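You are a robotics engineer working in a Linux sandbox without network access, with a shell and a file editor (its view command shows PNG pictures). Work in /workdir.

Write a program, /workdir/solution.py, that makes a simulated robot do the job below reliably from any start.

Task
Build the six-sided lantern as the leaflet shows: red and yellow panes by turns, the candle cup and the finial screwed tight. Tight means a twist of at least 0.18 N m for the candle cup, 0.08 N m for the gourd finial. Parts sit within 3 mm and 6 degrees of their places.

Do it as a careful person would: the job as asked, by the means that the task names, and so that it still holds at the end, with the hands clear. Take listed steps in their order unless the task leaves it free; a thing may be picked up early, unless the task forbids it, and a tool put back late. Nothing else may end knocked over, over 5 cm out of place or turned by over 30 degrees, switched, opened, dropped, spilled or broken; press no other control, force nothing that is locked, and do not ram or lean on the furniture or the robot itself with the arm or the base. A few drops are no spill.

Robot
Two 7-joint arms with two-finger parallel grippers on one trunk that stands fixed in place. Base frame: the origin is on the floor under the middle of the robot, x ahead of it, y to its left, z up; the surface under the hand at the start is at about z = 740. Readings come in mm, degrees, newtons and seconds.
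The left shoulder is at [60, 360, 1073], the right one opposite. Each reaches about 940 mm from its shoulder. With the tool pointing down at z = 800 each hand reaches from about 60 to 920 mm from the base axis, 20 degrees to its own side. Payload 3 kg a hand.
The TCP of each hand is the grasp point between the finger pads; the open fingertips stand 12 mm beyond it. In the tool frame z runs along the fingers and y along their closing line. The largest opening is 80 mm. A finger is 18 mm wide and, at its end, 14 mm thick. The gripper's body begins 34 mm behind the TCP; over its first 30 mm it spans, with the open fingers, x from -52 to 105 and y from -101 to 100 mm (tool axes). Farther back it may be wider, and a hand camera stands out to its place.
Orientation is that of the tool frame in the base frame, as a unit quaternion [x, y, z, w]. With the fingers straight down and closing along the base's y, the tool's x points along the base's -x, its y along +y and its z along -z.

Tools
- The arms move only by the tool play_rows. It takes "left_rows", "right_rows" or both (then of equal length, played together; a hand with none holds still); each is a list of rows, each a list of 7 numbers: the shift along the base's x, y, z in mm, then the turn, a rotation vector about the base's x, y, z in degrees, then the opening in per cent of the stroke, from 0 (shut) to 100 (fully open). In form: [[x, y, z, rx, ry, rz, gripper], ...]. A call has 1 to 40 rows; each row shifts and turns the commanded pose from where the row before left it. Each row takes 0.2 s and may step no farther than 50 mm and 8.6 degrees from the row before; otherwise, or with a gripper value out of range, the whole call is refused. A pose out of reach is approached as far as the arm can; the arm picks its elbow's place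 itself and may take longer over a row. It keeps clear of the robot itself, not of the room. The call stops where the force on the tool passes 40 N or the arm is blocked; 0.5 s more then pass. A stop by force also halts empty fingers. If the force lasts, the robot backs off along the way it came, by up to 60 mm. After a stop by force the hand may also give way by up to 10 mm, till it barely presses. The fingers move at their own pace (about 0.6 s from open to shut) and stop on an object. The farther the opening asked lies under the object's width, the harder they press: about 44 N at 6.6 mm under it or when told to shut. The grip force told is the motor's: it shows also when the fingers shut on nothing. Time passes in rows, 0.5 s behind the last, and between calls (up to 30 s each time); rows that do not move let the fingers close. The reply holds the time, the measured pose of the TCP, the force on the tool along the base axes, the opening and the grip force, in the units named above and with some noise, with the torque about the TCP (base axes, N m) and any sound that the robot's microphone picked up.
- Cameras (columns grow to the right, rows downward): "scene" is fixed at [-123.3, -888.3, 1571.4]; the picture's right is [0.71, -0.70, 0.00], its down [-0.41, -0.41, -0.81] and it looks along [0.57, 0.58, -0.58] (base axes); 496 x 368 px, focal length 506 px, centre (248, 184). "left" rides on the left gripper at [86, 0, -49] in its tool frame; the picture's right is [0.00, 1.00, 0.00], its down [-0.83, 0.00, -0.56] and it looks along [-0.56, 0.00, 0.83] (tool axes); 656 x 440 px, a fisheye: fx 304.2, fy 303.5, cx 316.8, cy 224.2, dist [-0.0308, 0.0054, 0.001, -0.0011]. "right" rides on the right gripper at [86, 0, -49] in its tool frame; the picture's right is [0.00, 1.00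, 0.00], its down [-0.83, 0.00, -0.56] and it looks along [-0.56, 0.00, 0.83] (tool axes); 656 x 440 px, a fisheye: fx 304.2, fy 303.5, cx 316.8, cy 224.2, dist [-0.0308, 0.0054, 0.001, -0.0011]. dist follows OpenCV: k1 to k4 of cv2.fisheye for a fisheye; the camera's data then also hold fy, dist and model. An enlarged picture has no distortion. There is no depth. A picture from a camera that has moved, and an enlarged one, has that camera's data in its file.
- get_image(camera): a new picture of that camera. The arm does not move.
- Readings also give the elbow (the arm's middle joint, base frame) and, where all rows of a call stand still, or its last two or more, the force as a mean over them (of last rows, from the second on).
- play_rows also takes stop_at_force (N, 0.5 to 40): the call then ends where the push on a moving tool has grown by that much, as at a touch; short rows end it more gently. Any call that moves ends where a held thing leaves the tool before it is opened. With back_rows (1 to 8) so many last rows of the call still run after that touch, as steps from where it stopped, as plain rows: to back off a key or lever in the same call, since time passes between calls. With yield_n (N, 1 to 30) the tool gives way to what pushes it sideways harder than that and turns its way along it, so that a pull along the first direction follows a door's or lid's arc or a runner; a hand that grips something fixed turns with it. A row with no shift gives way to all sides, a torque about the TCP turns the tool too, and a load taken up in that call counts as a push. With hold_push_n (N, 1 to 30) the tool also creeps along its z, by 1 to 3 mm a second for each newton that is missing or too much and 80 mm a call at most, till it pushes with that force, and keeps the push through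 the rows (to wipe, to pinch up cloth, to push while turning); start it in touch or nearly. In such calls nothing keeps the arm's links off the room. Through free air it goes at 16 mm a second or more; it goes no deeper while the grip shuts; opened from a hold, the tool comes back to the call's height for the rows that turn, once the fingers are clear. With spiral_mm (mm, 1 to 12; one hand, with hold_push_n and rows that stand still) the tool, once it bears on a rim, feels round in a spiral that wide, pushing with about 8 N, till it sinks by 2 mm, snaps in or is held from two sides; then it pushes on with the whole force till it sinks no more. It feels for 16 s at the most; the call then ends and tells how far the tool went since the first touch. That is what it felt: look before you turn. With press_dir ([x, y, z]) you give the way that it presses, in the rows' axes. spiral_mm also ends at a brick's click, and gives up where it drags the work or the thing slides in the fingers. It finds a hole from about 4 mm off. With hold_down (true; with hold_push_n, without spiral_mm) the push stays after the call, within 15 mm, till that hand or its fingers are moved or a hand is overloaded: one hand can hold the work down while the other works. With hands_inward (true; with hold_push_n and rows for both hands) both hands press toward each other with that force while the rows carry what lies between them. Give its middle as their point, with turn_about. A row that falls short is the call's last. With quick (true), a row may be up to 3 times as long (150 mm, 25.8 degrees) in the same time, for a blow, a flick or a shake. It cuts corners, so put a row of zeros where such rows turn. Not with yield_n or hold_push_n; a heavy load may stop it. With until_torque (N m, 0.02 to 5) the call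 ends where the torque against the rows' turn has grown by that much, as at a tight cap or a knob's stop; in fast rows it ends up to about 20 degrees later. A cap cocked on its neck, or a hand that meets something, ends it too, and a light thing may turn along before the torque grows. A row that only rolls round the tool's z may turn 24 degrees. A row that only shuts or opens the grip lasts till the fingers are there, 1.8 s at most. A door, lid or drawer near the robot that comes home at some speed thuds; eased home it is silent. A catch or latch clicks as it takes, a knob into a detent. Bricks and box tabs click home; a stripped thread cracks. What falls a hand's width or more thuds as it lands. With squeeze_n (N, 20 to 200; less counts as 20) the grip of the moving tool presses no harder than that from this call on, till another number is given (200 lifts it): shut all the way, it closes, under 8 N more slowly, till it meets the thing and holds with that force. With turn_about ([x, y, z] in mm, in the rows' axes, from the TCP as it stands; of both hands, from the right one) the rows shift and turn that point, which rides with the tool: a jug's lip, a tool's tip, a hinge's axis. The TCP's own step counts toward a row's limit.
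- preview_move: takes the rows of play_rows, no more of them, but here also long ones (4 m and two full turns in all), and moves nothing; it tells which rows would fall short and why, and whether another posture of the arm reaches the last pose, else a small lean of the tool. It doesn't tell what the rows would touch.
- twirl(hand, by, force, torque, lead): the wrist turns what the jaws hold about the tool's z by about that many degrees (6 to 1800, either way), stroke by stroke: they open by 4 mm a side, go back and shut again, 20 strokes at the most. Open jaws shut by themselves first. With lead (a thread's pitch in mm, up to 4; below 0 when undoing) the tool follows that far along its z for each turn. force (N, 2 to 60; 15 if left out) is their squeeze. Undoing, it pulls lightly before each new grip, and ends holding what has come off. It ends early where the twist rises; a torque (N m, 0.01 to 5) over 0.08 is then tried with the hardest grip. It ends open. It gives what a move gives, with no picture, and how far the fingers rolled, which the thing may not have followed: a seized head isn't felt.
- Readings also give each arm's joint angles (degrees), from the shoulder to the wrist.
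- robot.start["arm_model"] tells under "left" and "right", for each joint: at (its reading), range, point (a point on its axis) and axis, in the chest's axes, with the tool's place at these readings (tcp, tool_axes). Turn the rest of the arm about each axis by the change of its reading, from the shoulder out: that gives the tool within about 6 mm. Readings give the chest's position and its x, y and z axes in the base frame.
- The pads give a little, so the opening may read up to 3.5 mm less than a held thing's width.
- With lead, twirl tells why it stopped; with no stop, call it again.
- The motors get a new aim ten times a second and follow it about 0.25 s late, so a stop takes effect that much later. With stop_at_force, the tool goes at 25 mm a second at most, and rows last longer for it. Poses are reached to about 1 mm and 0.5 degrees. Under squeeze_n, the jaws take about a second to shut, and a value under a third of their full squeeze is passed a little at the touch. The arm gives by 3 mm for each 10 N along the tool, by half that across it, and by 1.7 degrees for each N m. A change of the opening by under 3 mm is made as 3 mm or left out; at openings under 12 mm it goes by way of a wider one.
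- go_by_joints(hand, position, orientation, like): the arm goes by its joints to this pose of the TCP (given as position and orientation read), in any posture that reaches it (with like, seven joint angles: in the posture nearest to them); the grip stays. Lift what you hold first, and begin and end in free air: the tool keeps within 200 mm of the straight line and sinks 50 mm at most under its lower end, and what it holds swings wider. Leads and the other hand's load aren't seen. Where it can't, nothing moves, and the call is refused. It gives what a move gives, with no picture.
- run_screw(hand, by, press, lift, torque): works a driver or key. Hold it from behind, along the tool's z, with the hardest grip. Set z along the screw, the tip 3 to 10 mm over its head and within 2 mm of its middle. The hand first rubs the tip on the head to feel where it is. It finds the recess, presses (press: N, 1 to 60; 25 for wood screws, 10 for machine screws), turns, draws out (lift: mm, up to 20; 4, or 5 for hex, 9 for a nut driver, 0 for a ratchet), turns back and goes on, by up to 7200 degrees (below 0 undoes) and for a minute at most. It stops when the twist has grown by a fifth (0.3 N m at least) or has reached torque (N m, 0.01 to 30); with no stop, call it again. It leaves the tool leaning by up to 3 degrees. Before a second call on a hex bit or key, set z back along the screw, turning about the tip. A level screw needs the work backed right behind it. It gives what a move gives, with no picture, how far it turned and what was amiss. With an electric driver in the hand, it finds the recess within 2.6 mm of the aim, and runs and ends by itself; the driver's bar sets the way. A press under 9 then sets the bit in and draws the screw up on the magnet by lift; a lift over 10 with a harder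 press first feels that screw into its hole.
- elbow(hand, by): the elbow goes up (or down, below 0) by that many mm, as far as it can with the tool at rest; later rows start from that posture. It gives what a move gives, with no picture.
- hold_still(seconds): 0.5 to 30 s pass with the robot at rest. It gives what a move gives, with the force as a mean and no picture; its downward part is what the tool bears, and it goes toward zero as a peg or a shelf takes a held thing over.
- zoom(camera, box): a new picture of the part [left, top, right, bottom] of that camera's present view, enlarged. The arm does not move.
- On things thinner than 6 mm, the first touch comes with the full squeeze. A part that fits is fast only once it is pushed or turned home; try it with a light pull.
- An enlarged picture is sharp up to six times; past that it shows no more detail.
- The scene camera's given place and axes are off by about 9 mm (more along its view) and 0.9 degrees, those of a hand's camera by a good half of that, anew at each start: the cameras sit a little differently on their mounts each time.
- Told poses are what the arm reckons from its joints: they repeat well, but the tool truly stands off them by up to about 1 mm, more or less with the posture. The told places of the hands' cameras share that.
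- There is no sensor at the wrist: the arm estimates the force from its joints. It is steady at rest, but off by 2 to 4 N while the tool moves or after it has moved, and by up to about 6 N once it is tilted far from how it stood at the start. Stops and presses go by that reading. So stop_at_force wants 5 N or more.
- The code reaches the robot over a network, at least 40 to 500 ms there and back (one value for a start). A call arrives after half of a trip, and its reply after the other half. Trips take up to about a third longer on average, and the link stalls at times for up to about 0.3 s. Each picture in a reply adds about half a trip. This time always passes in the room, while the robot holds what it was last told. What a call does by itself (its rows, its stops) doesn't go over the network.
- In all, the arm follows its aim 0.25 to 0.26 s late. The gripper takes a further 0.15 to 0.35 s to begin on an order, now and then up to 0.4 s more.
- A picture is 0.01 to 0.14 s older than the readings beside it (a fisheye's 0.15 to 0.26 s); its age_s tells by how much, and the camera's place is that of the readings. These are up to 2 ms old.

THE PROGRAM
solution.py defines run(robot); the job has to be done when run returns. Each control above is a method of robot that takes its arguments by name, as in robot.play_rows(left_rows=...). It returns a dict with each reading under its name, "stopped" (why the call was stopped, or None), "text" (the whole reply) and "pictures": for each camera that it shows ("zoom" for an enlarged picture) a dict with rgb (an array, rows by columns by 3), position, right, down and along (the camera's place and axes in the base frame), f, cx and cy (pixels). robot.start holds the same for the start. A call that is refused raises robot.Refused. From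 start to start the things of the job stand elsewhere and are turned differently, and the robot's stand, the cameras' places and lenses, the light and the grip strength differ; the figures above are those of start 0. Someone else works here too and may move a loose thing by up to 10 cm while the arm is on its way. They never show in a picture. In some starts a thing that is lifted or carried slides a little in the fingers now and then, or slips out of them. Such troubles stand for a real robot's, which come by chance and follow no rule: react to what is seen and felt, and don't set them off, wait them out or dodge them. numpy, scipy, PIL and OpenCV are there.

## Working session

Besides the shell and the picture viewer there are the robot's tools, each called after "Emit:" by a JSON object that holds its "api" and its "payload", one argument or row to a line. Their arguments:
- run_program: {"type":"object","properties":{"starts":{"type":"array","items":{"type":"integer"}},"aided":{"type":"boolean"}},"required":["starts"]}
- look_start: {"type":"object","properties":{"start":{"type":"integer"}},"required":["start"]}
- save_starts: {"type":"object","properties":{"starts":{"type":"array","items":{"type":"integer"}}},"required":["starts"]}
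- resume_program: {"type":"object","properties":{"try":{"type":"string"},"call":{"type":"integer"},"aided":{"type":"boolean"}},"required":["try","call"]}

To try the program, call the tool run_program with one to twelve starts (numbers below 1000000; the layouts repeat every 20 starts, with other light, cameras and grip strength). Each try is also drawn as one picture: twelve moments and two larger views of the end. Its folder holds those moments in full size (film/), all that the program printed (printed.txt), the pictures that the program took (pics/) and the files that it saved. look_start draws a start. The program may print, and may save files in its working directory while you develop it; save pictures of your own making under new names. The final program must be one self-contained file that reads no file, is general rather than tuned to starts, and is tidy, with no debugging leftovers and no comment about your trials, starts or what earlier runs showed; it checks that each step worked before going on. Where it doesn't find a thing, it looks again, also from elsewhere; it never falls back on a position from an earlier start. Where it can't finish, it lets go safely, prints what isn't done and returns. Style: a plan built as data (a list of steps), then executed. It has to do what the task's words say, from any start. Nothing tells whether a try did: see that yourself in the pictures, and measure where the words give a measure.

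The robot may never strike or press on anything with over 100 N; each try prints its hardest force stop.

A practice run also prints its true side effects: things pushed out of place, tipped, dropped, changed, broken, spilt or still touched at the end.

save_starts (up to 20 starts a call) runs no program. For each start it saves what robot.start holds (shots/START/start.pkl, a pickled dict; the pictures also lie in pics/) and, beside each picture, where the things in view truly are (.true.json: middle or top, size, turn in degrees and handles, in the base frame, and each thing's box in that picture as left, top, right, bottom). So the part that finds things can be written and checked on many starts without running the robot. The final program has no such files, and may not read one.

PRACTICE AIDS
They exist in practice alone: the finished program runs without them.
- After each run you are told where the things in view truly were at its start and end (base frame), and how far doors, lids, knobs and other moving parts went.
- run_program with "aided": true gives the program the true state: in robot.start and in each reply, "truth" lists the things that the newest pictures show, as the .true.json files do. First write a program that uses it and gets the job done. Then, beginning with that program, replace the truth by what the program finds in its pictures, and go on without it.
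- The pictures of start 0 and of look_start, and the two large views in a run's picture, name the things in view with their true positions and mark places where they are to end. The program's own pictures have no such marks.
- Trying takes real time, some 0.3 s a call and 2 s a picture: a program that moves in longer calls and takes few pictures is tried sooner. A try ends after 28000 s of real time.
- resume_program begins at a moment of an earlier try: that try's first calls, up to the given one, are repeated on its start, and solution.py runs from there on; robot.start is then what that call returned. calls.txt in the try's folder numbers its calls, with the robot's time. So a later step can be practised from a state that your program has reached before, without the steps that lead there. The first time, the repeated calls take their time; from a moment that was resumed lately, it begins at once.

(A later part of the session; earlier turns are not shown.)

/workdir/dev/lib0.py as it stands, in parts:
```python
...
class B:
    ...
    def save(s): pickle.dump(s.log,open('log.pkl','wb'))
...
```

Emit:
{"api": "run_program", "payload": {
  "starts": [210,211,212,213,214,215,216,217,218,219],
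  "aided": false
}}

```text
start 210: the program ran to its end; ended at 978 s after 511 calls; force stops 0; side effects: none; picture: runs/039_start210/film.png
truly, at the start (base frame, mm): lantern base middle [627.0, 46.0, 763.0], turned -90.0 degrees; drip pan middle [489.0, 15.0, 746.0], turned -96.0 degrees; battery candle middle [435.0, -90.0, 775.0], turned -126.0 degrees; red lantern pane middle [439.0, 309.0, 806.0], turned -63.0 degrees; yellow lantern pane middle [498.0, 340.0, 806.0], turned -63.0 degrees; red lantern pane middle [472.0, 245.0, 806.0], turned -63.0 degrees; yellow lantern pane middle [531.0, 276.0, 806.0], turned -63.0 degrees; red lantern pane middle [564.0, 212.0, 806.0], turned -63.0 degrees; yellow lantern pane middle [505.0, 181.0, 806.0], turned -63.0 degrees; lantern roof middle [632.0, -210.0, 772.0], turned -68.0 degrees; candle cup middle [454.0, -185.0, 757.0], turned -84.0 degrees; gourd finial middle [504.0, -118.0, 753.0], turned -174.0 degrees; panel holder middle [496.0, 258.0, 750.0], turned -63.0 degrees; steel infuser middle [553.0, -380.0, 759.0], turned -90.0 degrees; leaflet middle [895.0, -21.0, 873.0], turned -84.0 degrees; small pitcher middle [448.0, -410.0, 771.0], turned -110.0 degrees
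truly, at the end (base frame, mm): lantern base middle [629.0, 47.0, 763.0], turned -104.0 degrees; drip pan middle [630.0, 47.0, 778.0], turned -109.0 degrees; battery candle middle [629.0, 47.0, 827.0], turned -130.0 degrees; red lantern pane middle [583.0, 59.0, 817.0], turned -105.0 degrees; yellow lantern pane middle [596.0, 13.0, 817.0], turned -45.0 degrees; red lantern pane middle [662.0, 82.0, 817.0], turned -45.0 degrees; yellow lantern pane middle [616.0, 93.0, 817.0], turned 15.0 degrees; red lantern pane middle [642.0, 1.0, 817.0], turned 16.0 degrees; yellow lantern pane middle [675.0, 36.0, 817.0], turned -104.0 degrees; lantern roof middle [629.0, 47.0, 900.0], turned -44.0 degrees; candle cup middle [629.0, 47.0, 791.0], turned -103.0 degrees; gourd finial middle [629.0, 46.0, 939.0], turned -60.0 degrees; tasting cup middle [428.0, -520.0, 756.0], turned -90.0 degrees; small pitcher middle [448.0, -410.0, 771.0], turned -110.0 degrees; tasting cup middle [423.0, -610.0, 756.0], turned -90.0 degrees; clay pot lid middle [548.0, -465.0, 753.0], turned -90.0 degrees
The lantern is built.

start 211: the program ran to its end; ended at 1435 s after 740 calls; force stops 0; side effects: none; picture: runs/039_start211/film.png
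truly, at the start (base frame, mm): lantern base middle [784.0, -127.0, 763.0], turned 178.0 degrees; drip pan middle [619.0, -85.0, 746.0], turned 116.0 degrees; battery candle middle [653.0, -215.0, 775.0], turned 124.0 degrees; red lantern pane middle [735.0, 133.0, 806.0], turned -91.0 degrees; yellow lantern pane middle [801.0, 132.0, 806.0], turned -91.0 degrees; red lantern pane middle [734.0, 61.0, 806.0], turned -91.0 degrees; yellow lantern pane middle [800.0, 60.0, 806.0], turned -91.0 degrees; red lantern pane middle [800.0, -12.0, 806.0], turned -91.0 degrees; yellow lantern pane middle [734.0, -11.0, 806.0], turned -91.0 degrees; lantern roof middle [796.0, -332.0, 772.0], turned 113.0 degrees; candle cup middle [668.0, -330.0, 757.0], turned 153.0 degrees; gourd finial middle [537.0, -218.0, 753.0], turned -170.0 degrees; panel holder middle [762.0, 60.0, 750.0], turned -91.0 degrees; small pitcher middle [598.0, -510.0, 771.0], turned -110.0 degrees; steel infuser middle [703.0, -480.0, 759.0], turned -90.0 degrees; tasting cup middle [578.0, -620.0, 756.0], turned -90.0 degrees
truly, at the end (base frame, mm): lantern base middle [621.0, -80.0, 763.0], turned 169.0 degrees; drip pan middle [621.0, -80.0, 778.0], turned -174.0 degrees; battery candle middle [621.0, -80.0, 827.0], turned 130.0 degrees; red lantern pane middle [657.0, -111.0, 817.0], turned -131.0 degrees; yellow lantern pane middle [666.0, -64.0, 817.0], turned -71.0 degrees; red lantern pane middle [630.0, -33.0, 817.0], turned -11.0 degrees; yellow lantern pane middle [612.0, -127.0, 817.0], turned -11.0 degrees; red lantern pane middle [576.0, -96.0, 817.0], turned 109.0 degrees; yellow lantern pane middle [585.0, -49.0, 817.0], turned -131.0 degrees; lantern roof middle [622.0, -80.0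, 900.0], turned 169.0 degrees; candle cup middle [621.0, -80.0, 791.0], turned 135.0 degrees; gourd finial middle [622.0, -80.0, 939.0], turned 95.0 degrees; small pitcher middle [598.0, -510.0, 771.0], turned -110.0 degrees; tasting cup middle [578.0, -620.0, 756.0], turned -90.0 degrees
The lantern is built.

start 212: the program ran to its end; ended at 1131 s after 591 calls; force stops 0; side effects: none; picture: runs/039_start212/film.png
truly, at the start (base frame, mm): lantern base middle [640.0, -104.0, 763.0], turned -83.0 degrees; drip pan middle [468.0, -187.0, 746.0], turned 6.0 degrees; battery candle middle [457.0, -403.0, 775.0], turned -162.0 degrees; red lantern pane middle [549.0, 184.0, 806.0], turned -86.0 degrees; yellow lantern pane middle [615.0, 188.0, 806.0], turned -86.0 degrees; red lantern pane middle [554.0, 112.0, 806.0], turned -86.0 degrees; yellow lantern pane middle [620.0, 116.0, 806.0], turned -86.0 degrees; red lantern pane middle [624.0, 44.0, 806.0], turned -86.0 degrees; yellow lantern pane middle [558.0, 40.0, 806.0], turned -86.0 degrees; lantern roof middle [686.0, -350.0, 772.0], turned 174.0 degrees; candle cup middle [511.0, -257.0, 757.0], turned -147.0 degrees; gourd finial middle [500.0, -344.0, 753.0], turned -162.0 degrees; panel holder middle [581.0, 113.0, 750.0], turned -86.0 degrees; steel infuser middle [603.0, -530.0, 759.0], turned -90.0 degrees; small pitcher middle [498.0, -560.0, 771.0], turned -110.0 degrees; small clay pot middle [703.0, -569.0, 765.0], turned -78.0 degrees
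truly, at the end (base frame, mm): lantern base middle [645.0, -99.0, 763.0], turned -94.0 degrees; drip pan middle [645.0, -99.0, 778.0], turned -8.0 degrees; red lantern pane middle [666.0, -142.0, 817.0], turned -155.0 degrees; yellow lantern pane middle [693.0, -103.0, 817.0], turned -94.0 degrees; red lantern pane middle [597.0, -96.0, 817.0], turned -94.0 degrees; yellow lantern pane middle [618.0, -139.0, 817.0], turned -34.0 degrees; red lantern pane middle [671.0, -59.0, 817.0], turned -34.0 degrees; yellow lantern pane middle [624.0, -56.0, 817.0], turned -154.0 degrees; lantern roof middle [645.0, -100.0, 900.0], turned 146.0 degrees; candle cup middle [645.0, -99.0, 791.0], turned -163.0 degrees; gourd finial middle [645.0, -100.0, 939.0], turned 167.0 degrees; small pitcher middle [498.0, -560.0, 771.0], turned -110.0 degrees; tasting cup middle [478.0, -670.0, 756.0], turned -90.0 degrees; steel infuser middle [603.0, -530.0, 759.0], turned -90.0 degrees; clay pot lid middle [598.0, -615.0, 753.0], turned -90.0 degrees; tasting cup middle [473.0, -760.0, 756.0], turned -90.0 degrees
set the finial on the roof: the finial slipped out of the fingers
The lantern is built.

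start 213: the program ran to its end; ended at 1128 s after 642 calls; force stops 0; side effects: none; picture: runs/039_start213/film.png
truly, at the start (base frame, mm): lantern base middle [539.0, -127.0, 763.0], turned -94.0 degrees; drip pan middle [400.0, -125.0, 746.0], turned -127.0 degrees; battery candle middle [406.0, -380.0, 775.0], turned 13.0 degrees; red lantern pane middle [434.0, 188.0, 806.0], turned -87.0 degrees; yellow lantern pane middle [500.0, 192.0, 806.0], turned -87.0 degrees; red lantern pane middle [439.0, 116.0, 806.0], turned -87.0 degrees; yellow lantern pane middle [504.0, 120.0, 806.0], turned -87.0 degrees; red lantern pane middle [509.0, 48.0, 806.0], turned -87.0 degrees; yellow lantern pane middle [443.0, 44.0, 806.0], turned -87.0 degrees; lantern roof middle [598.0, -346.0, 772.0], turned 2.0 degrees; candle cup middle [352.0, -343.0, 757.0], turned 58.0 degrees; gourd finial middle [335.0, -260.0, 759.0], turned -73.0 degrees; panel holder middle [466.0, 118.0, 750.0], turned -87.0 degrees; leaflet middle [827.0, -220.0, 873.0], turned -83.0 degrees; steel infuser middle [503.0, -530.0, 759.0], turned -90.0 degrees; small pitcher middle [398.0, -560.0, 771.0], turned -110.0 degrees
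truly, at the end (base frame, mm): lantern base middle [542.0, -131.0, 763.0], turned -105.0 degrees; drip pan middle [543.0, -131.0, 778.0], turned -146.0 degrees; battery candle middle [542.0, -131.0, 827.0], turned 10.0 degrees; red lantern pane middle [530.0, -84.0, 817.0], turned -166.0 degrees; yellow lantern pane middle [496.0, -118.0, 817.0], turned -105.0 degrees; red lantern pane middle [588.0, -144.0, 817.0], turned -106.0 degrees; yellow lantern pane middle [576.0, -97.0, 817.0], turned -46.0 degrees; red lantern pane middle [508.0, -164.0, 817.0], turned -46.0 degrees; yellow lantern pane middle [554.0, -177.0, 817.0], turned -166.0 degrees; lantern roof middle [542.0, -130.0, 900.0], turned 15.0 degrees; candle cup middle [542.0, -131.0, 791.0], turned 59.0 degrees; gourd finial middle [542.0, -130.0, 939.0], turned -39.0 degrees; small pitcher middle [398.0, -560.0, 771.0], turned -110.0 degrees; steel infuser middle [503.0, -530.0, 759.0], turned -90.0 degrees; tasting cup middle [378.0, -670.0, 756.0], turned -90.0 degrees; clay pot lid middle [498.0, -615.0, 753.0], turned -90.0 degrees
The lantern is built.

start 214: the program ran to its end; ended at 1021 s after 529 calls; force stops 0; side effects: none; picture: runs/039_start214/film.png
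truly, at the start (base frame, mm): lantern base middle [557.0, -37.0, 763.0], turned -90.0 degrees; drip pan middle [416.0, -31.0, 746.0], turned -117.0 degrees; battery candle middle [343.0, -317.0, 775.0], turned 122.0 degrees; red lantern pane middle [381.0, 255.0, 806.0], turned -82.0 degrees; yellow lantern pane middle [446.0, 264.0, 806.0], turned -82.0 degrees; red lantern pane middle [391.0, 183.0, 806.0], turned -82.0 degrees; yellow lantern pane middle [456.0, 193.0, 806.0], turned -82.0 degrees; red lantern pane middle [466.0, 122.0, 806.0], turned -82.0 degrees; yellow lantern pane middle [401.0, 112.0, 806.0], turned -82.0 degrees; lantern roof middle [584.0, -252.0, 772.0], turned 4.0 degrees; candle cup middle [342.0, -102.0, 757.0], turned -112.0 degrees; gourd finial middle [423.0, -219.0, 753.0], turned -91.0 degrees; panel holder middle [418.0, 187.0, 750.0], turned -82.0 degrees; steel infuser middle [503.0, -430.0, 759.0], turned -90.0 degrees; small clay pot middle [603.0, -469.0, 765.0], turned -78.0 degrees; small pitcher middle [398.0, -460.0, 771.0], turned -110.0 degrees
truly, at the end (base frame, mm): lantern base middle [557.0, -37.0, 763.0], turned -96.0 degrees; drip pan middle [557.0, -37.0, 778.0], turned -121.0 degrees; battery candle middle [557.0, -36.0, 827.0], turned 141.0 degrees; red lantern pane middle [509.0, -32.0, 817.0], turned -96.0 degrees; yellow lantern pane middle [529.0, -75.0, 817.0], turned -36.0 degrees; red lantern pane middle [585.0, 2.0, 817.0], turned -36.0 degrees; yellow lantern pane middle [537.0, 7.0, 817.0], turned -156.0 degrees; red lantern pane middle [577.0, -80.0, 817.0], turned -156.0 degrees; yellow lantern pane middle [605.0, -41.0, 817.0], turned -96.0 degrees; lantern roof middle [557.0, -36.0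, 900.0], turned 24.0 degrees; candle cup middle [557.0, -37.0, 791.0], turned -129.0 degrees; gourd finial middle [557.0, -36.0, 939.0], turned 99.0 degrees; small pitcher middle [398.0, -460.0, 771.0], turned -110.0 degrees; tasting cup middle [378.0, -570.0, 756.0], turned -90.0 degrees; clay pot lid middle [498.0, -515.0, 753.0], turned -90.0 degrees; steel infuser middle [503.0, -430.0, 759.0], turned -90.0 degrees
The lantern is built.

start 215: the program ran to its end; ended at 980 s after 521 calls; force stops 0; side effects: none; picture: runs/039_start215/film.png
truly, at the start (base frame, mm): lantern base middle [442.0, 50.0, 763.0], turned -92.0 degrees; drip pan middle [440.0, -72.0, 746.0], turned -85.0 degrees; battery candle middle [461.0, -322.0, 775.0], turned -119.0 degrees; red lantern pane middle [656.0, 218.0, 806.0], turned -98.0 degrees; yellow lantern pane middle [721.0, 209.0, 806.0], turned -98.0 degrees; red lantern pane middle [646.0, 147.0, 806.0], turned -98.0 degrees; yellow lantern pane middle [712.0, 138.0, 806.0], turned -98.0 degrees; red lantern pane middle [702.0, 67.0, 806.0], turned -98.0 degrees; yellow lantern pane middle [637.0, 75.0, 806.0], turned -98.0 degrees; lantern roof middle [693.0, -316.0, 772.0], turned -51.0 degrees; candle cup middle [586.0, -167.0, 757.0], turned -55.0 degrees; gourd finial middle [425.0, -213.0, 753.0], turned -98.0 degrees; panel holder middle [673.0, 143.0, 750.0], turned -98.0 degrees; steel infuser middle [553.0, -480.0, 759.0], turned -90.0 degrees; leaflet middle [875.0, 40.0, 873.0], turned -85.0 degrees; small clay pot middle [653.0, -519.0, 765.0], turned -78.0 degrees
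truly, at the end (base frame, mm): lantern base middle [442.0, 52.0, 763.0], turned -94.0 degrees; drip pan middle [443.0, 52.0, 778.0], turned -83.0 degrees; battery candle middle [442.0, 52.0, 827.0], turned -125.0 degrees; red lantern pane middle [395.0, 56.0, 818.0], turned -95.0 degrees; yellow lantern pane middle [415.0, 13.0, 817.0], turned -35.0 degrees; red lantern pane middle [463.0, 9.0, 817.0], turned -154.0 degrees; yellow lantern pane middle [422.0, 95.0, 817.0], turned -155.0 degrees; red lantern pane middle [469.0, 92.0, 817.0], turned -34.0 degrees; yellow lantern pane middle [490.0, 49.0, 817.0], turned -95.0 degrees; lantern roof middle [443.0, 51.0, 900.0], turned 26.0 degrees; candle cup middle [442.0, 52.0, 791.0], turned -68.0 degrees; gourd finial middle [443.0, 51.0, 939.0], turned 100.0 degrees; small pitcher middle [448.0, -510.0, 771.0], turned -110.0 degrees; tasting cup middle [428.0, -620.0, 756.0], turned -90.0 degrees; steel infuser middle [553.0, -480.0, 759.0], turned -90.0 degrees; clay pot lid middle [548.0, -565.0, 753.0], turned -90.0 degrees
The lantern is built.

start 216: the program ran to its end; ended at 938 s after 535 calls; force stops 0; side effects: none; picture: runs/039_start216/film.png
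truly, at the start (base frame, mm): lantern base middle [697.0, -25.0, 763.0], turned -3.0 degrees; drip pan middle [515.0, -58.0, 746.0], turned -102.0 degrees; battery candle middle [536.0, -377.0, 775.0], turned 107.0 degrees; red lantern pane middle [604.0, 271.0, 806.0], turned -64.0 degrees; yellow lantern pane middle [663.0, 300.0, 806.0], turned -64.0 degrees; red lantern pane middle [635.0, 206.0, 806.0], turned -64.0 degrees; yellow lantern pane middle [695.0, 235.0, 806.0], turned -64.0 degrees; red lantern pane middle [726.0, 171.0, 806.0], turned -64.0 degrees; yellow lantern pane middle [667.0, 142.0, 806.0], turned -64.0 degrees; lantern roof middle [684.0, -200.0, 772.0], turned 180.0 degrees; candle cup middle [714.0, -337.0, 757.0], turned 58.0 degrees; gourd finial middle [500.0, -207.0, 753.0], turned 1.0 degrees; panel holder middle [660.0, 218.0, 750.0], turned -64.0 degrees; steel infuser middle [653.0, -430.0, 759.0], turned -90.0 degrees; small pitcher middle [548.0, -460.0, 771.0], turned -110.0 degrees; small clay pot middle [753.0, -469.0, 765.0], turned -78.0 degrees
truly, at the end (base frame, mm): lantern base middle [582.0, -18.0, 763.0], turned -8.0 degrees; drip pan middle [581.0, -17.0, 778.0], turned -104.0 degrees; battery candle middle [582.0, -18.0, 827.0], turned 125.0 degrees; red lantern pane middle [620.0, -47.0, 817.0], turned -128.0 degrees; yellow lantern pane middle [626.0, 0.0, 817.0], turned -68.0 degrees; red lantern pane middle [589.0, 30.0, 817.0], turned -8.0 degrees; yellow lantern pane middle [575.0, -65.0, 817.0], turned -8.0 degrees; red lantern pane middle [537.0, -36.0, 817.0], turned -69.0 degrees; yellow lantern pane middle [544.0, 12.0, 817.0], turned -128.0 degrees; lantern roof middle [582.0, -18.0, 900.0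], turned -128.0 degrees; candle cup middle [582.0, -18.0, 791.0], turned 53.0 degrees; gourd finial middle [582.0, -18.0, 939.0], turned 157.0 degrees; small pitcher middle [548.0, -460.0, 771.0], turned -110.0 degrees; tasting cup middle [528.0, -570.0, 756.0], turned -90.0 degrees; tasting cup middle [523.0, -660.0, 756.0], turned -90.0 degrees
The lantern is built.

start 217: the program ran to its end; ended at 961 s after 577 calls; force stops 0; side effects: none; picture: runs/039_start217/film.png
truly, at the start (base frame, mm): lantern base middle [629.0, -7.0, 763.0], turned -73.0 degrees; drip pan middle [448.0, 55.0, 746.0], turned -143.0 degrees; battery candle middle [459.0, -159.0, 775.0], turned -167.0 degrees; red lantern pane middle [450.0, 285.0, 806.0], turned -88.0 degrees; yellow lantern pane middle [516.0, 287.0, 806.0], turned -88.0 degrees; red lantern pane middle [453.0, 213.0, 806.0], turned -88.0 degrees; yellow lantern pane middle [519.0, 215.0, 806.0], turned -88.0 degrees; red lantern pane middle [521.0, 143.0, 806.0], turned -88.0 degrees; yellow lantern pane middle [455.0, 141.0, 806.0], turned -88.0 degrees; lantern roof middle [663.0, -255.0, 772.0], turned 110.0 degrees; candle cup middle [535.0, -200.0, 757.0], turned -126.0 degrees; gourd finial middle [408.0, -211.0, 753.0], turned -179.0 degrees; panel holder middle [480.0, 214.0, 750.0], turned -88.0 degrees; steel infuser middle [553.0, -430.0, 759.0], turned -90.0 degrees; small pitcher middle [448.0, -460.0, 771.0], turned -110.0 degrees; small clay pot middle [653.0, -469.0, 765.0], turned -78.0 degrees
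truly, at the end (base frame, mm): lantern base middle [632.0, -5.0, 763.0], turned -85.0 degrees; drip pan middle [633.0, -6.0, 778.0], turned -158.0 degrees; battery candle middle [632.0, -5.0, 827.0], turned -169.0 degrees; red lantern pane middle [680.0, -1.0, 817.0], turned -85.0 degrees; yellow lantern pane middle [652.0, 38.0, 817.0], turned -26.0 degrees; red lantern pane middle [612.0, -49.0, 817.0], turned -25.0 degrees; yellow lantern pane middle [660.0, -44.0, 817.0], turned -145.0 degrees; red lantern pane middle [605.0, 34.0, 817.0], turned -145.0 degrees; yellow lantern pane middle [584.0, -10.0, 817.0], turned -86.0 degrees; lantern roof middle [631.0, -6.0, 900.0], turned 95.0 degrees; candle cup middle [632.0, -5.0, 791.0], turned -157.0 degrees; gourd finial middle [631.0, -6.0, 939.0], turned 51.0 degrees; small pitcher middle [448.0, -460.0, 771.0], turned -110.0 degrees; tasting cup middle [428.0, -570.0, 756.0], turned -90.0 degrees; tasting cup middle [423.0, -660.0, 756.0], turned -90.0 degrees; clay pot lid middle [548.0, -515.0, 753.0], turned -90.0 degrees
The lantern is built.

start 218: the program ran to its end; ended at 995 s after 501 calls; force stops 0; side effects: none; picture: runs/039_start218/film.png
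truly, at the start (base frame, mm): lantern base middle [543.0, -24.0, 763.0], turned 75.0 degrees; drip pan middle [381.0, -131.0, 746.0], turned -103.0 degrees; battery candle middle [403.0, -328.0, 775.0], turned 139.0 degrees; red lantern pane middle [489.0, 297.0, 806.0], turned -102.0 degrees; yellow lantern pane middle [553.0, 283.0, 806.0], turned -102.0 degrees; red lantern pane middle [474.0, 226.0, 806.0], turned -102.0 degrees; yellow lantern pane middle [538.0, 212.0, 806.0], turned -102.0 degrees; red lantern pane middle [523.0, 142.0, 806.0], turned -102.0 degrees; yellow lantern pane middle [459.0, 156.0, 806.0], turned -102.0 degrees; lantern roof middle [581.0, -242.0, 772.0], turned -87.0 degrees; candle cup middle [413.0, -241.0, 757.0], turned -66.0 degrees; gourd finial middle [349.0, -237.0, 753.0], turned 104.0 degrees; panel holder middle [500.0, 220.0, 750.0], turned -102.0 degrees; leaflet middle [844.0, 0.0, 873.0], turned -84.0 degrees; steel infuser middle [503.0, -430.0, 759.0], turned -90.0 degrees; small clay pot middle [603.0, -469.0, 765.0], turned -78.0 degrees
truly, at the end (base frame, mm): lantern base middle [543.0, -22.0, 763.0], turned 65.0 degrees; drip pan middle [543.0, -22.0, 778.0], turned -107.0 degrees; battery candle middle [542.0, -22.0, 827.0], turned 168.0 degrees; red lantern pane middle [582.0, 6.0, 817.0], turned -55.0 degrees; yellow lantern pane middle [538.0, 25.0, 817.0], turned -175.0 degrees; red lantern pane middle [547.0, -70.0, 817.0], turned -175.0 degrees; yellow lantern pane middle [586.0, -42.0, 817.0], turned -115.0 degrees; red lantern pane middle [499.0, -2.0, 817.0], turned -115.0 degrees; yellow lantern pane middle [503.0, -50.0, 817.0], turned -55.0 degrees; lantern roof middle [543.0, -22.0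, 900.0], turned -115.0 degrees; candle cup middle [543.0, -22.0, 791.0], turned -81.0 degrees; gourd finial middle [543.0, -22.0, 939.0], turned -115.0 degrees; small pitcher middle [398.0, -460.0, 771.0], turned -110.0 degrees; tasting cup middle [378.0, -570.0, 756.0], turned -90.0 degrees; clay pot lid middle [498.0, -515.0, 753.0], turned -90.0 degrees; steel infuser middle [503.0, -430.0, 759.0], turned -90.0 degrees
The lantern is built.

start 219: the program ran to its end; ended at 1129 s after 617 calls; force stops 0; side effects: none; picture: runs/039_start219/film.png
truly, at the start (base frame, mm): lantern base middle [691.0, -88.0, 763.0], turned 155.0 degrees; drip pan middle [532.0, -157.0, 746.0], turned -140.0 degrees; battery candle middle [547.0, -365.0, 775.0], turned 111.0 degrees; red lantern pane middle [636.0, 255.0, 806.0], turned -100.0 degrees; yellow lantern pane middle [701.0, 243.0, 806.0], turned -100.0 degrees; red lantern pane middle [623.0, 185.0, 806.0], turned -100.0 degrees; yellow lantern pane middle [688.0, 173.0, 806.0], turned -100.0 degrees; red lantern pane middle [675.0, 102.0, 806.0], turned -100.0 degrees; yellow lantern pane middle [610.0, 114.0, 806.0], turned -100.0 degrees; lantern roof middle [727.0, -369.0, 772.0], turned -2.0 degrees; candle cup middle [653.0, -249.0, 757.0], turned -2.0 degrees; gourd finial middle [458.0, -134.0, 753.0], turned -158.0 degrees; panel holder middle [650.0, 180.0, 750.0], turned -100.0 degrees; small pitcher middle [498.0, -510.0, 771.0], turned -110.0 degrees; steel infuser middle [603.0, -480.0, 759.0], turned -90.0 degrees
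truly, at the end (base frame, mm): lantern base middle [599.0, -58.0, 763.0], turned 149.0 degrees; drip pan middle [599.0, -58.0, 778.0], turned -133.0 degrees; battery candle middle [598.0, -58.0, 827.0], turned 145.0 degrees; red lantern pane middle [576.0, -16.0, 817.0], turned -152.0 degrees; yellow lantern pane middle [551.0, -57.0, 817.0], turned -92.0 degrees; red lantern pane middle [647.0, -59.0, 817.0], turned -92.0 degrees; yellow lantern pane middle [624.0, -17.0, 817.0], turned -32.0 degrees; red lantern pane middle [574.0, -99.0, 817.0], turned -31.0 degrees; yellow lantern pane middle [622.0, -100.0, 817.0], turned -152.0 degrees; lantern roof middle [600.0, -59.0, 900.0], turned -32.0 degrees; candle cup middle [599.0, -58.0, 791.0], turned -27.0 degrees; gourd finial middle [600.0, -59.0, 939.0], turned 88.0 degrees; small pitcher middle [498.0, -510.0, 771.0], turned -110.0 degrees; tasting cup middle [478.0, -620.0, 756.0], turned -90.0 degrees; tasting cup middle [473.0, -710.0, 756.0], turned -90.0 degrees; steel infuser middle [603.0, -480.0, 759.0], turned -90.0 degrees
lay the drip pan over the stud: the fingers met something on their way down
The lantern is built.
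```

```bash
cd /workdir && cat > /tmp/chk.py <<'E'
import numpy as np
D={
210:((629,47,-104),[(630,47),(629,47),(629,47),(629,47),(629,46)],-44,[('r',583,59,-105),('y',596,13,-45),('r',662,82,-45),('y',616,93,15),('r',642,1,16),('y',675,36,-104)]),
211:((621,-80,169),[(621,-80),(622,-80)],169,[('r',657,-111,-131),('y',666,-64,-71),('r',630,-33,-11),('y',612,-127,-11),('r',576,-96,109),('y',585,-49,-131)]),
212:((645,-99,-94),[(645,-99),(645,-100)],146,[('r',666,-142,-155),('y',693,-103,-94),('r',597,-96,-94),('y',618,-139,-34),('r',671,-59,-34),('y',624,-56,-154)]),
213:((542,-131,-105),[(543,-131),(542,-130)],15,[('r',530,-84,-166),('y',496,-118,-105),('r',588,-144,-106),('y',576,-97,-46),('r',508,-164,-46),('y',554,-177,-166)]),
214:((557,-37,-96),[(557,-36)],24,[('r',509,-32,-96),('y',529,-75,-36),('r',585,2,-36),('y',537,7,-156),('r',577,-80,-156),('y',605,-41,-96)]),
215:((442,52,-94),[(443,52),(443,51)],26,[('r',395,56,-95),('y',415,13,-35),('r',463,9,-154),('y',422,95,-155),('r',469,92,-34),('y',490,49,-95)]),
216:((582,-18,-8),[(581,-17)],-128,[('r',620,-47,-128),('y',626,0,-68),('r',589,30,-8),('y',575,-65,-8),('r',537,-36,-69),('y',544,12,-128)]),
217:((632,-5,-85),[(633,-6),(631,-6)],95,[('r',680,-1,-85),('y',652,38,-26),('r',612,-49,-25),('y',660,-44,-145),('r',605,34,-145),('y',584,-10,-86)]),
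218:((543,-22,65),[(542,-22)],-115,[('r',582,6,-55),('y',538,25,-175),('r',547,-70,-175),('y',586,-42,-115),('r',499,-2,-115),('y',503,-50,-55)]),
219:((599,-58,149),[(598,-58),(600,-59)],-32,[('r',576,-16,-152),('y',551,-57,-92),('r',647,-59,-92),('y',624,-17,-32),('r',574,-99,-31),('y',622,-100,-152)]),
}
w=lambda a,m:(a+m/2)%m-m/2
for s,(b,ax,roof,panes) in D.items():
    c=np.array(b[:2]);off=max(np.hypot(*(np.array(p)-c)) for p in ax);seq=[];ang=abs(w(roof-b[2],60))
    for col,x,y,t in panes:
        a=np.degrees(np.arctan2(y-c[1],x-c[0]));k=round((a-b[2]-90)/60);th=np.radians(b[2]+90+60*k)
        off=max(off,np.hypot(*(np.array([x,y])-c-48*np.array([np.cos(th),np.sin(th)]))));ang=max(ang,abs(w(t-b[2]-60*k,180)));seq.append((k%6,col))
    print(s,round(off,1),'mm',ang,'deg',''.join(c for _,c in sorted(seq)))
E
python3 /tmp/chk.py; cmp solution.py sol_038.py && cmp solution.py runs/039_start219/solution.py && echo same; grep -h -i "slip\|nothing\|met some" runs/039_*/printed.txt
```

```text
210 1.0 mm 1.0 deg yryryr
211 1.0 mm 0.0 deg yryryr
212 1.0 mm 1.0 deg yryryr
213 1.0 mm 1.0 deg ryryry
214 1.1 mm 0.0 deg yryryr
215 1.4 mm 1.0 deg yryryr
216 1.4 mm 1.0 deg ryryry
217 1.4 mm 1.0 deg ryryry
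218 1.2 mm 0.0 deg ryryry
219 1.4 mm 1.0 deg ryryry
same
set the finial on the roof: the finial slipped out of the fingers
lay the drip pan over the stud: the fingers met something on their way down
```

View /workdir/runs/039_start212/film.png

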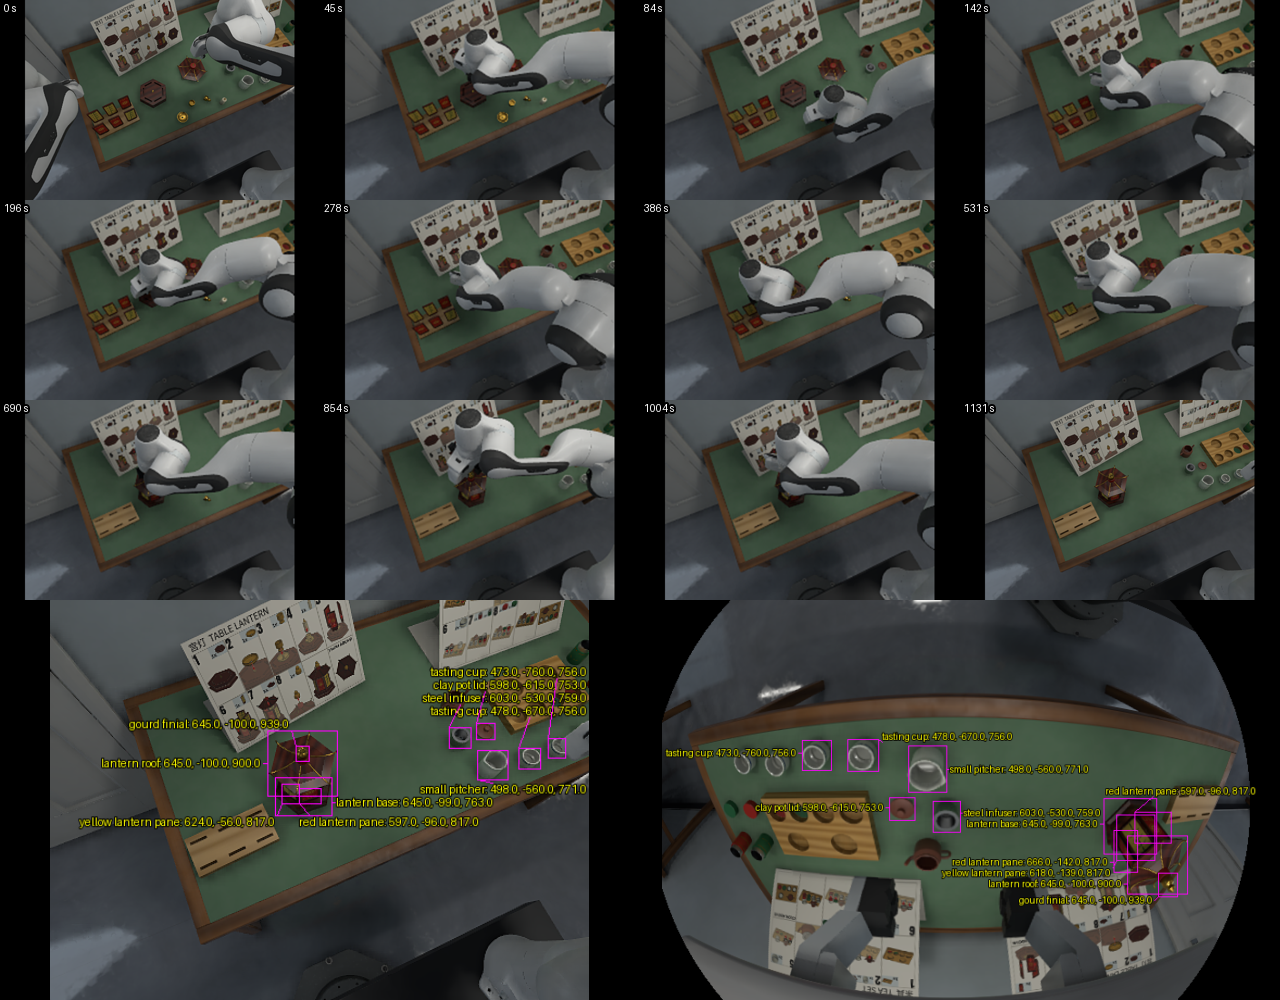

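View /workdir/runs/039_start219/film.png

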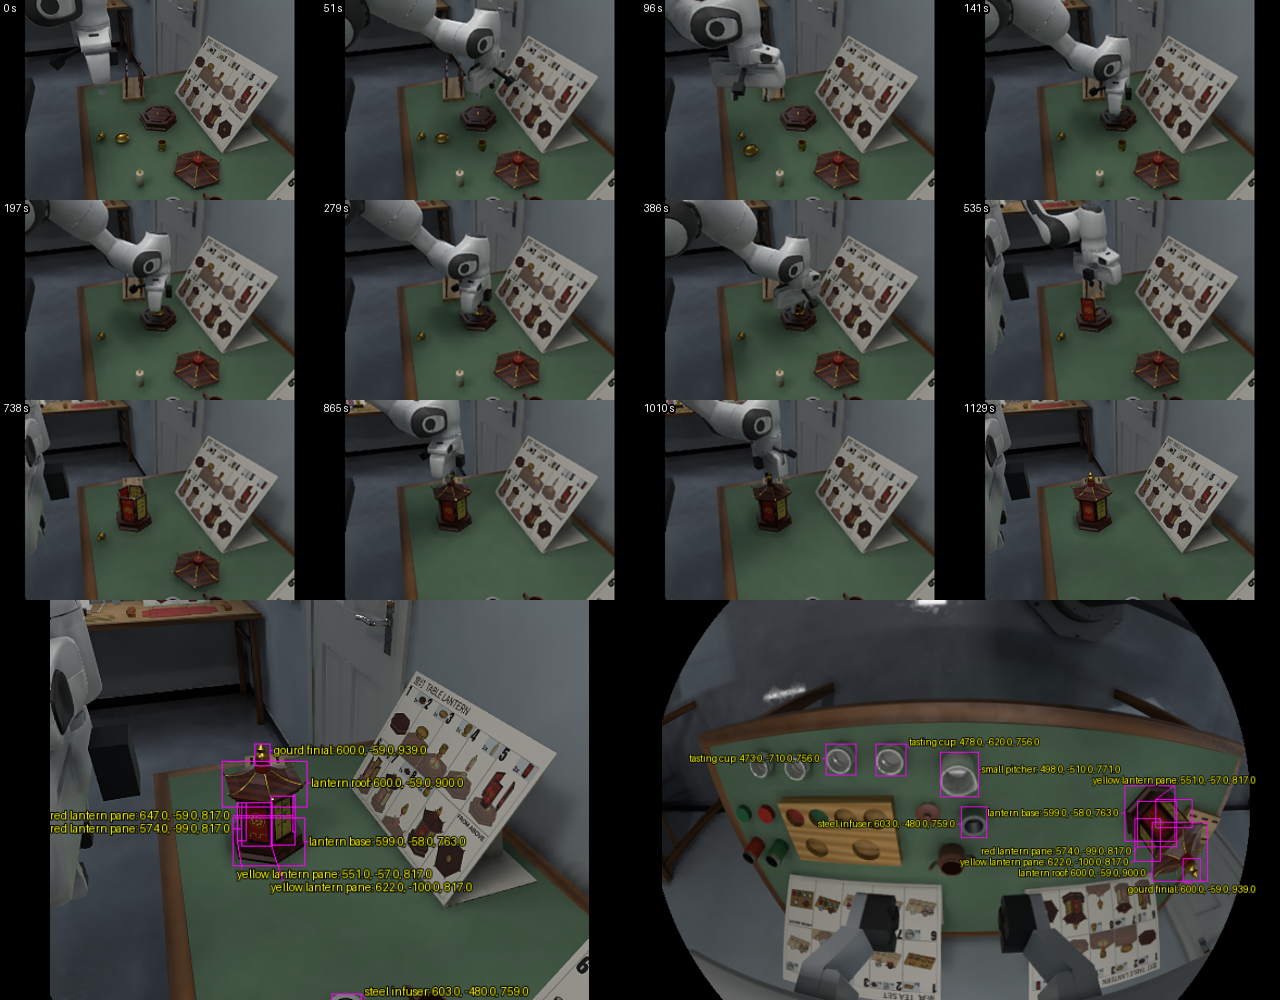

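```bash
cd /workdir && python3 - <<'E'
import glob,os
from PIL import Image, ImageDraw
out=Image.new('RGB',(4*492,4*330))
for r,d in enumerate(['runs/039_start212','runs/038_start204']):
    fs=sorted(f for f in glob.glob(d+'/pics/*.png')+glob.glob(d+'/pics/*.jpg') if 'scene' not in f)
    print(d,len(fs),fs[:2])
    n=len(fs)
    for i,q in enumerate([.40,.45,.5,.55,.6,.65,.7,.75]):
        f=fs[int(q*n)];im=Image.open(f).convert('RGB').resize((492,330));ImageDraw.Draw(im).text((4,4),d[-3:]+' '+os.path.basename(f),fill='yellow')
        out.paste(im,((i%4)*492,(2*r+i//4)*330))
out.save('/tmp/candle_check.png')
E
```

```text
runs/039_start212 81 ['runs/039_start212/pics/000_left.png', 'runs/039_start212/pics/000_right.png']
runs/038_start204 77 ['runs/038_start204/pics/000_left.png', 'runs/038_start204/pics/000_right.png']
```

View /tmp/candle_check.png

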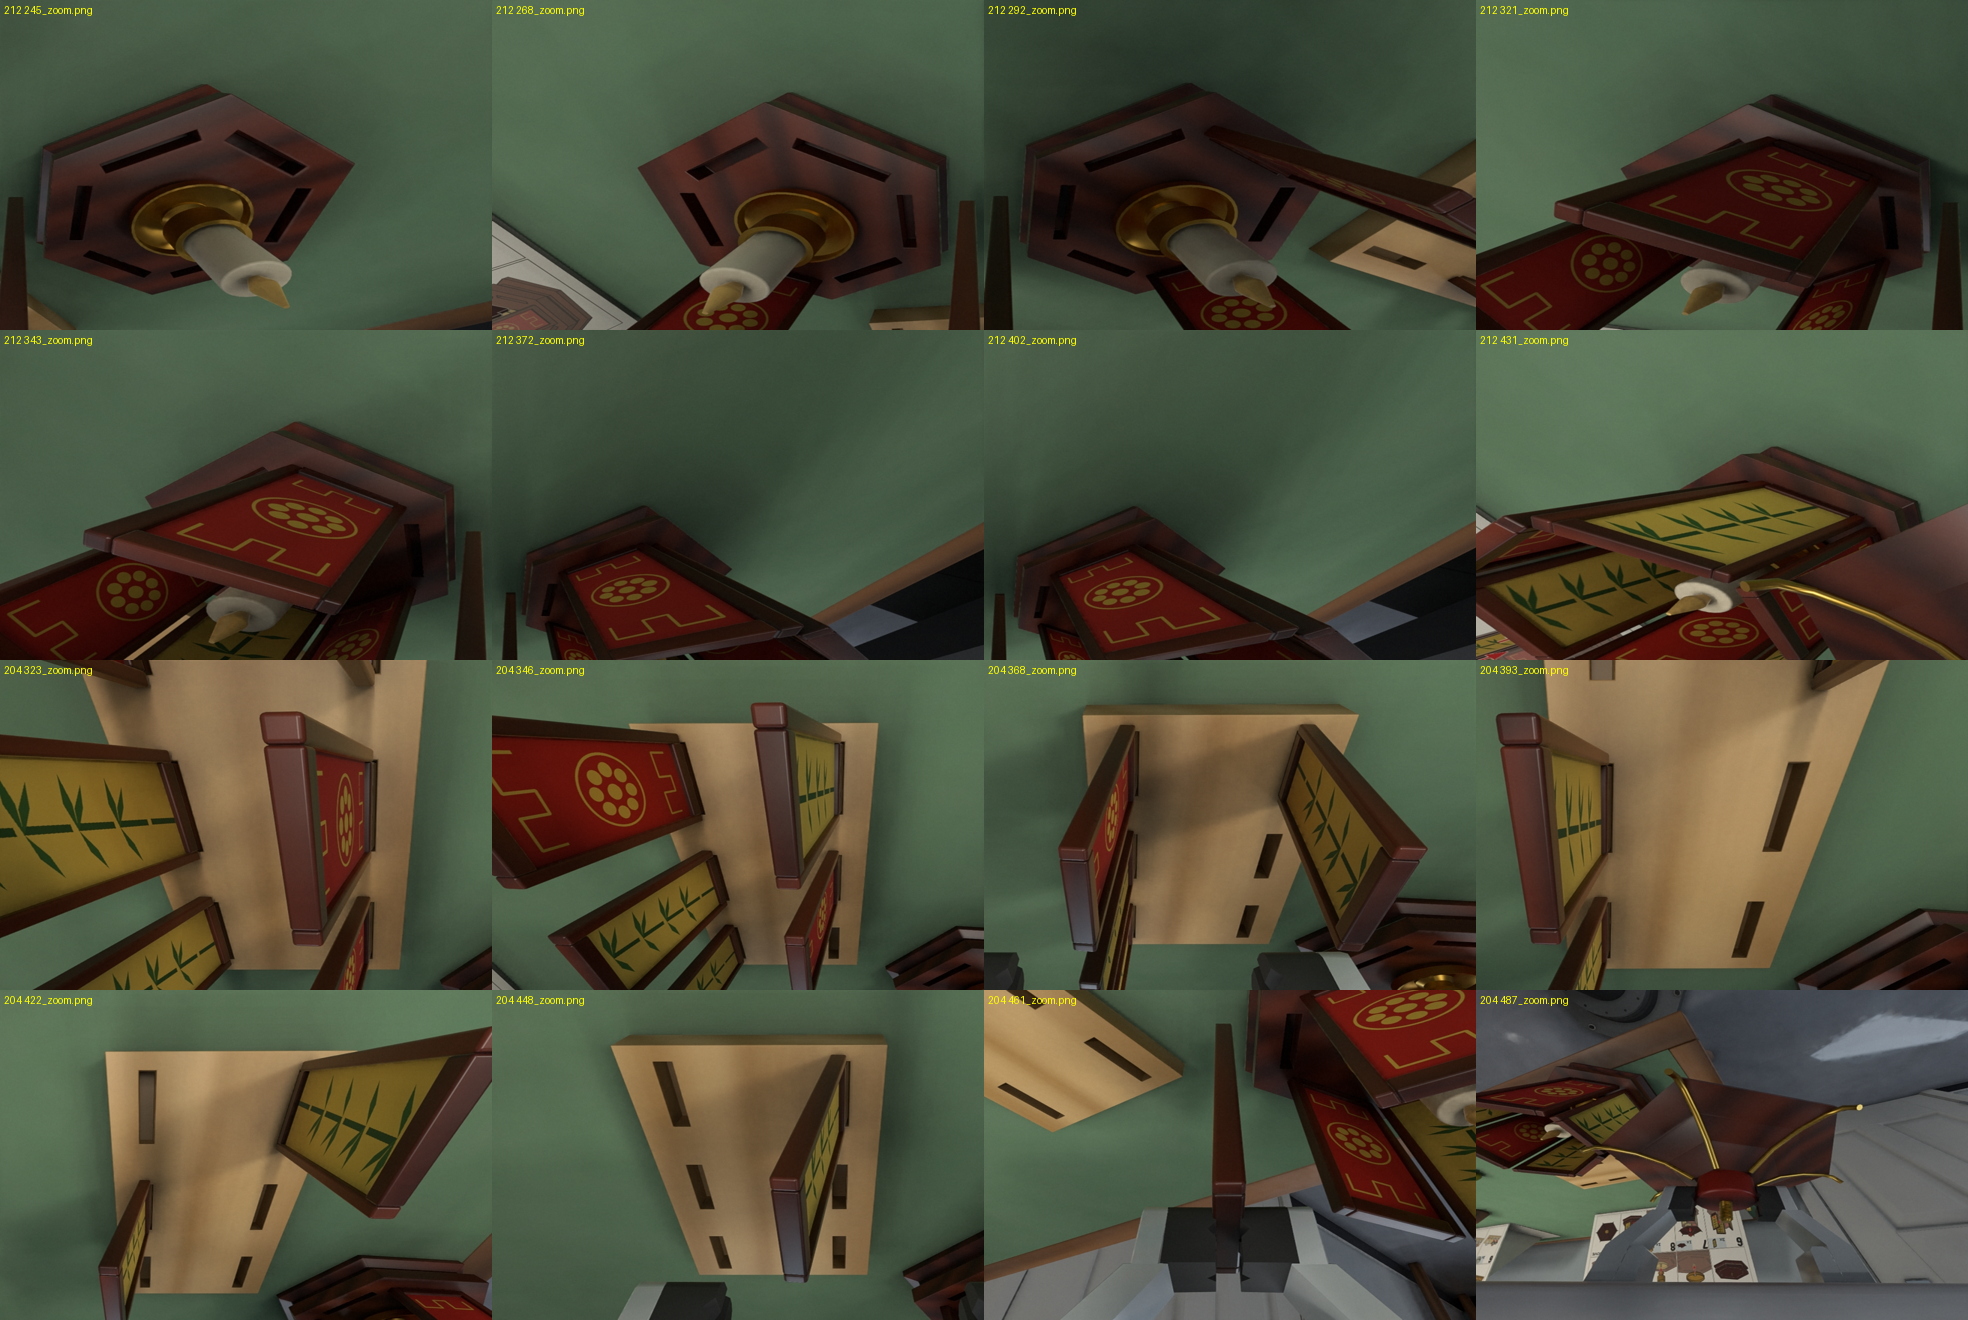

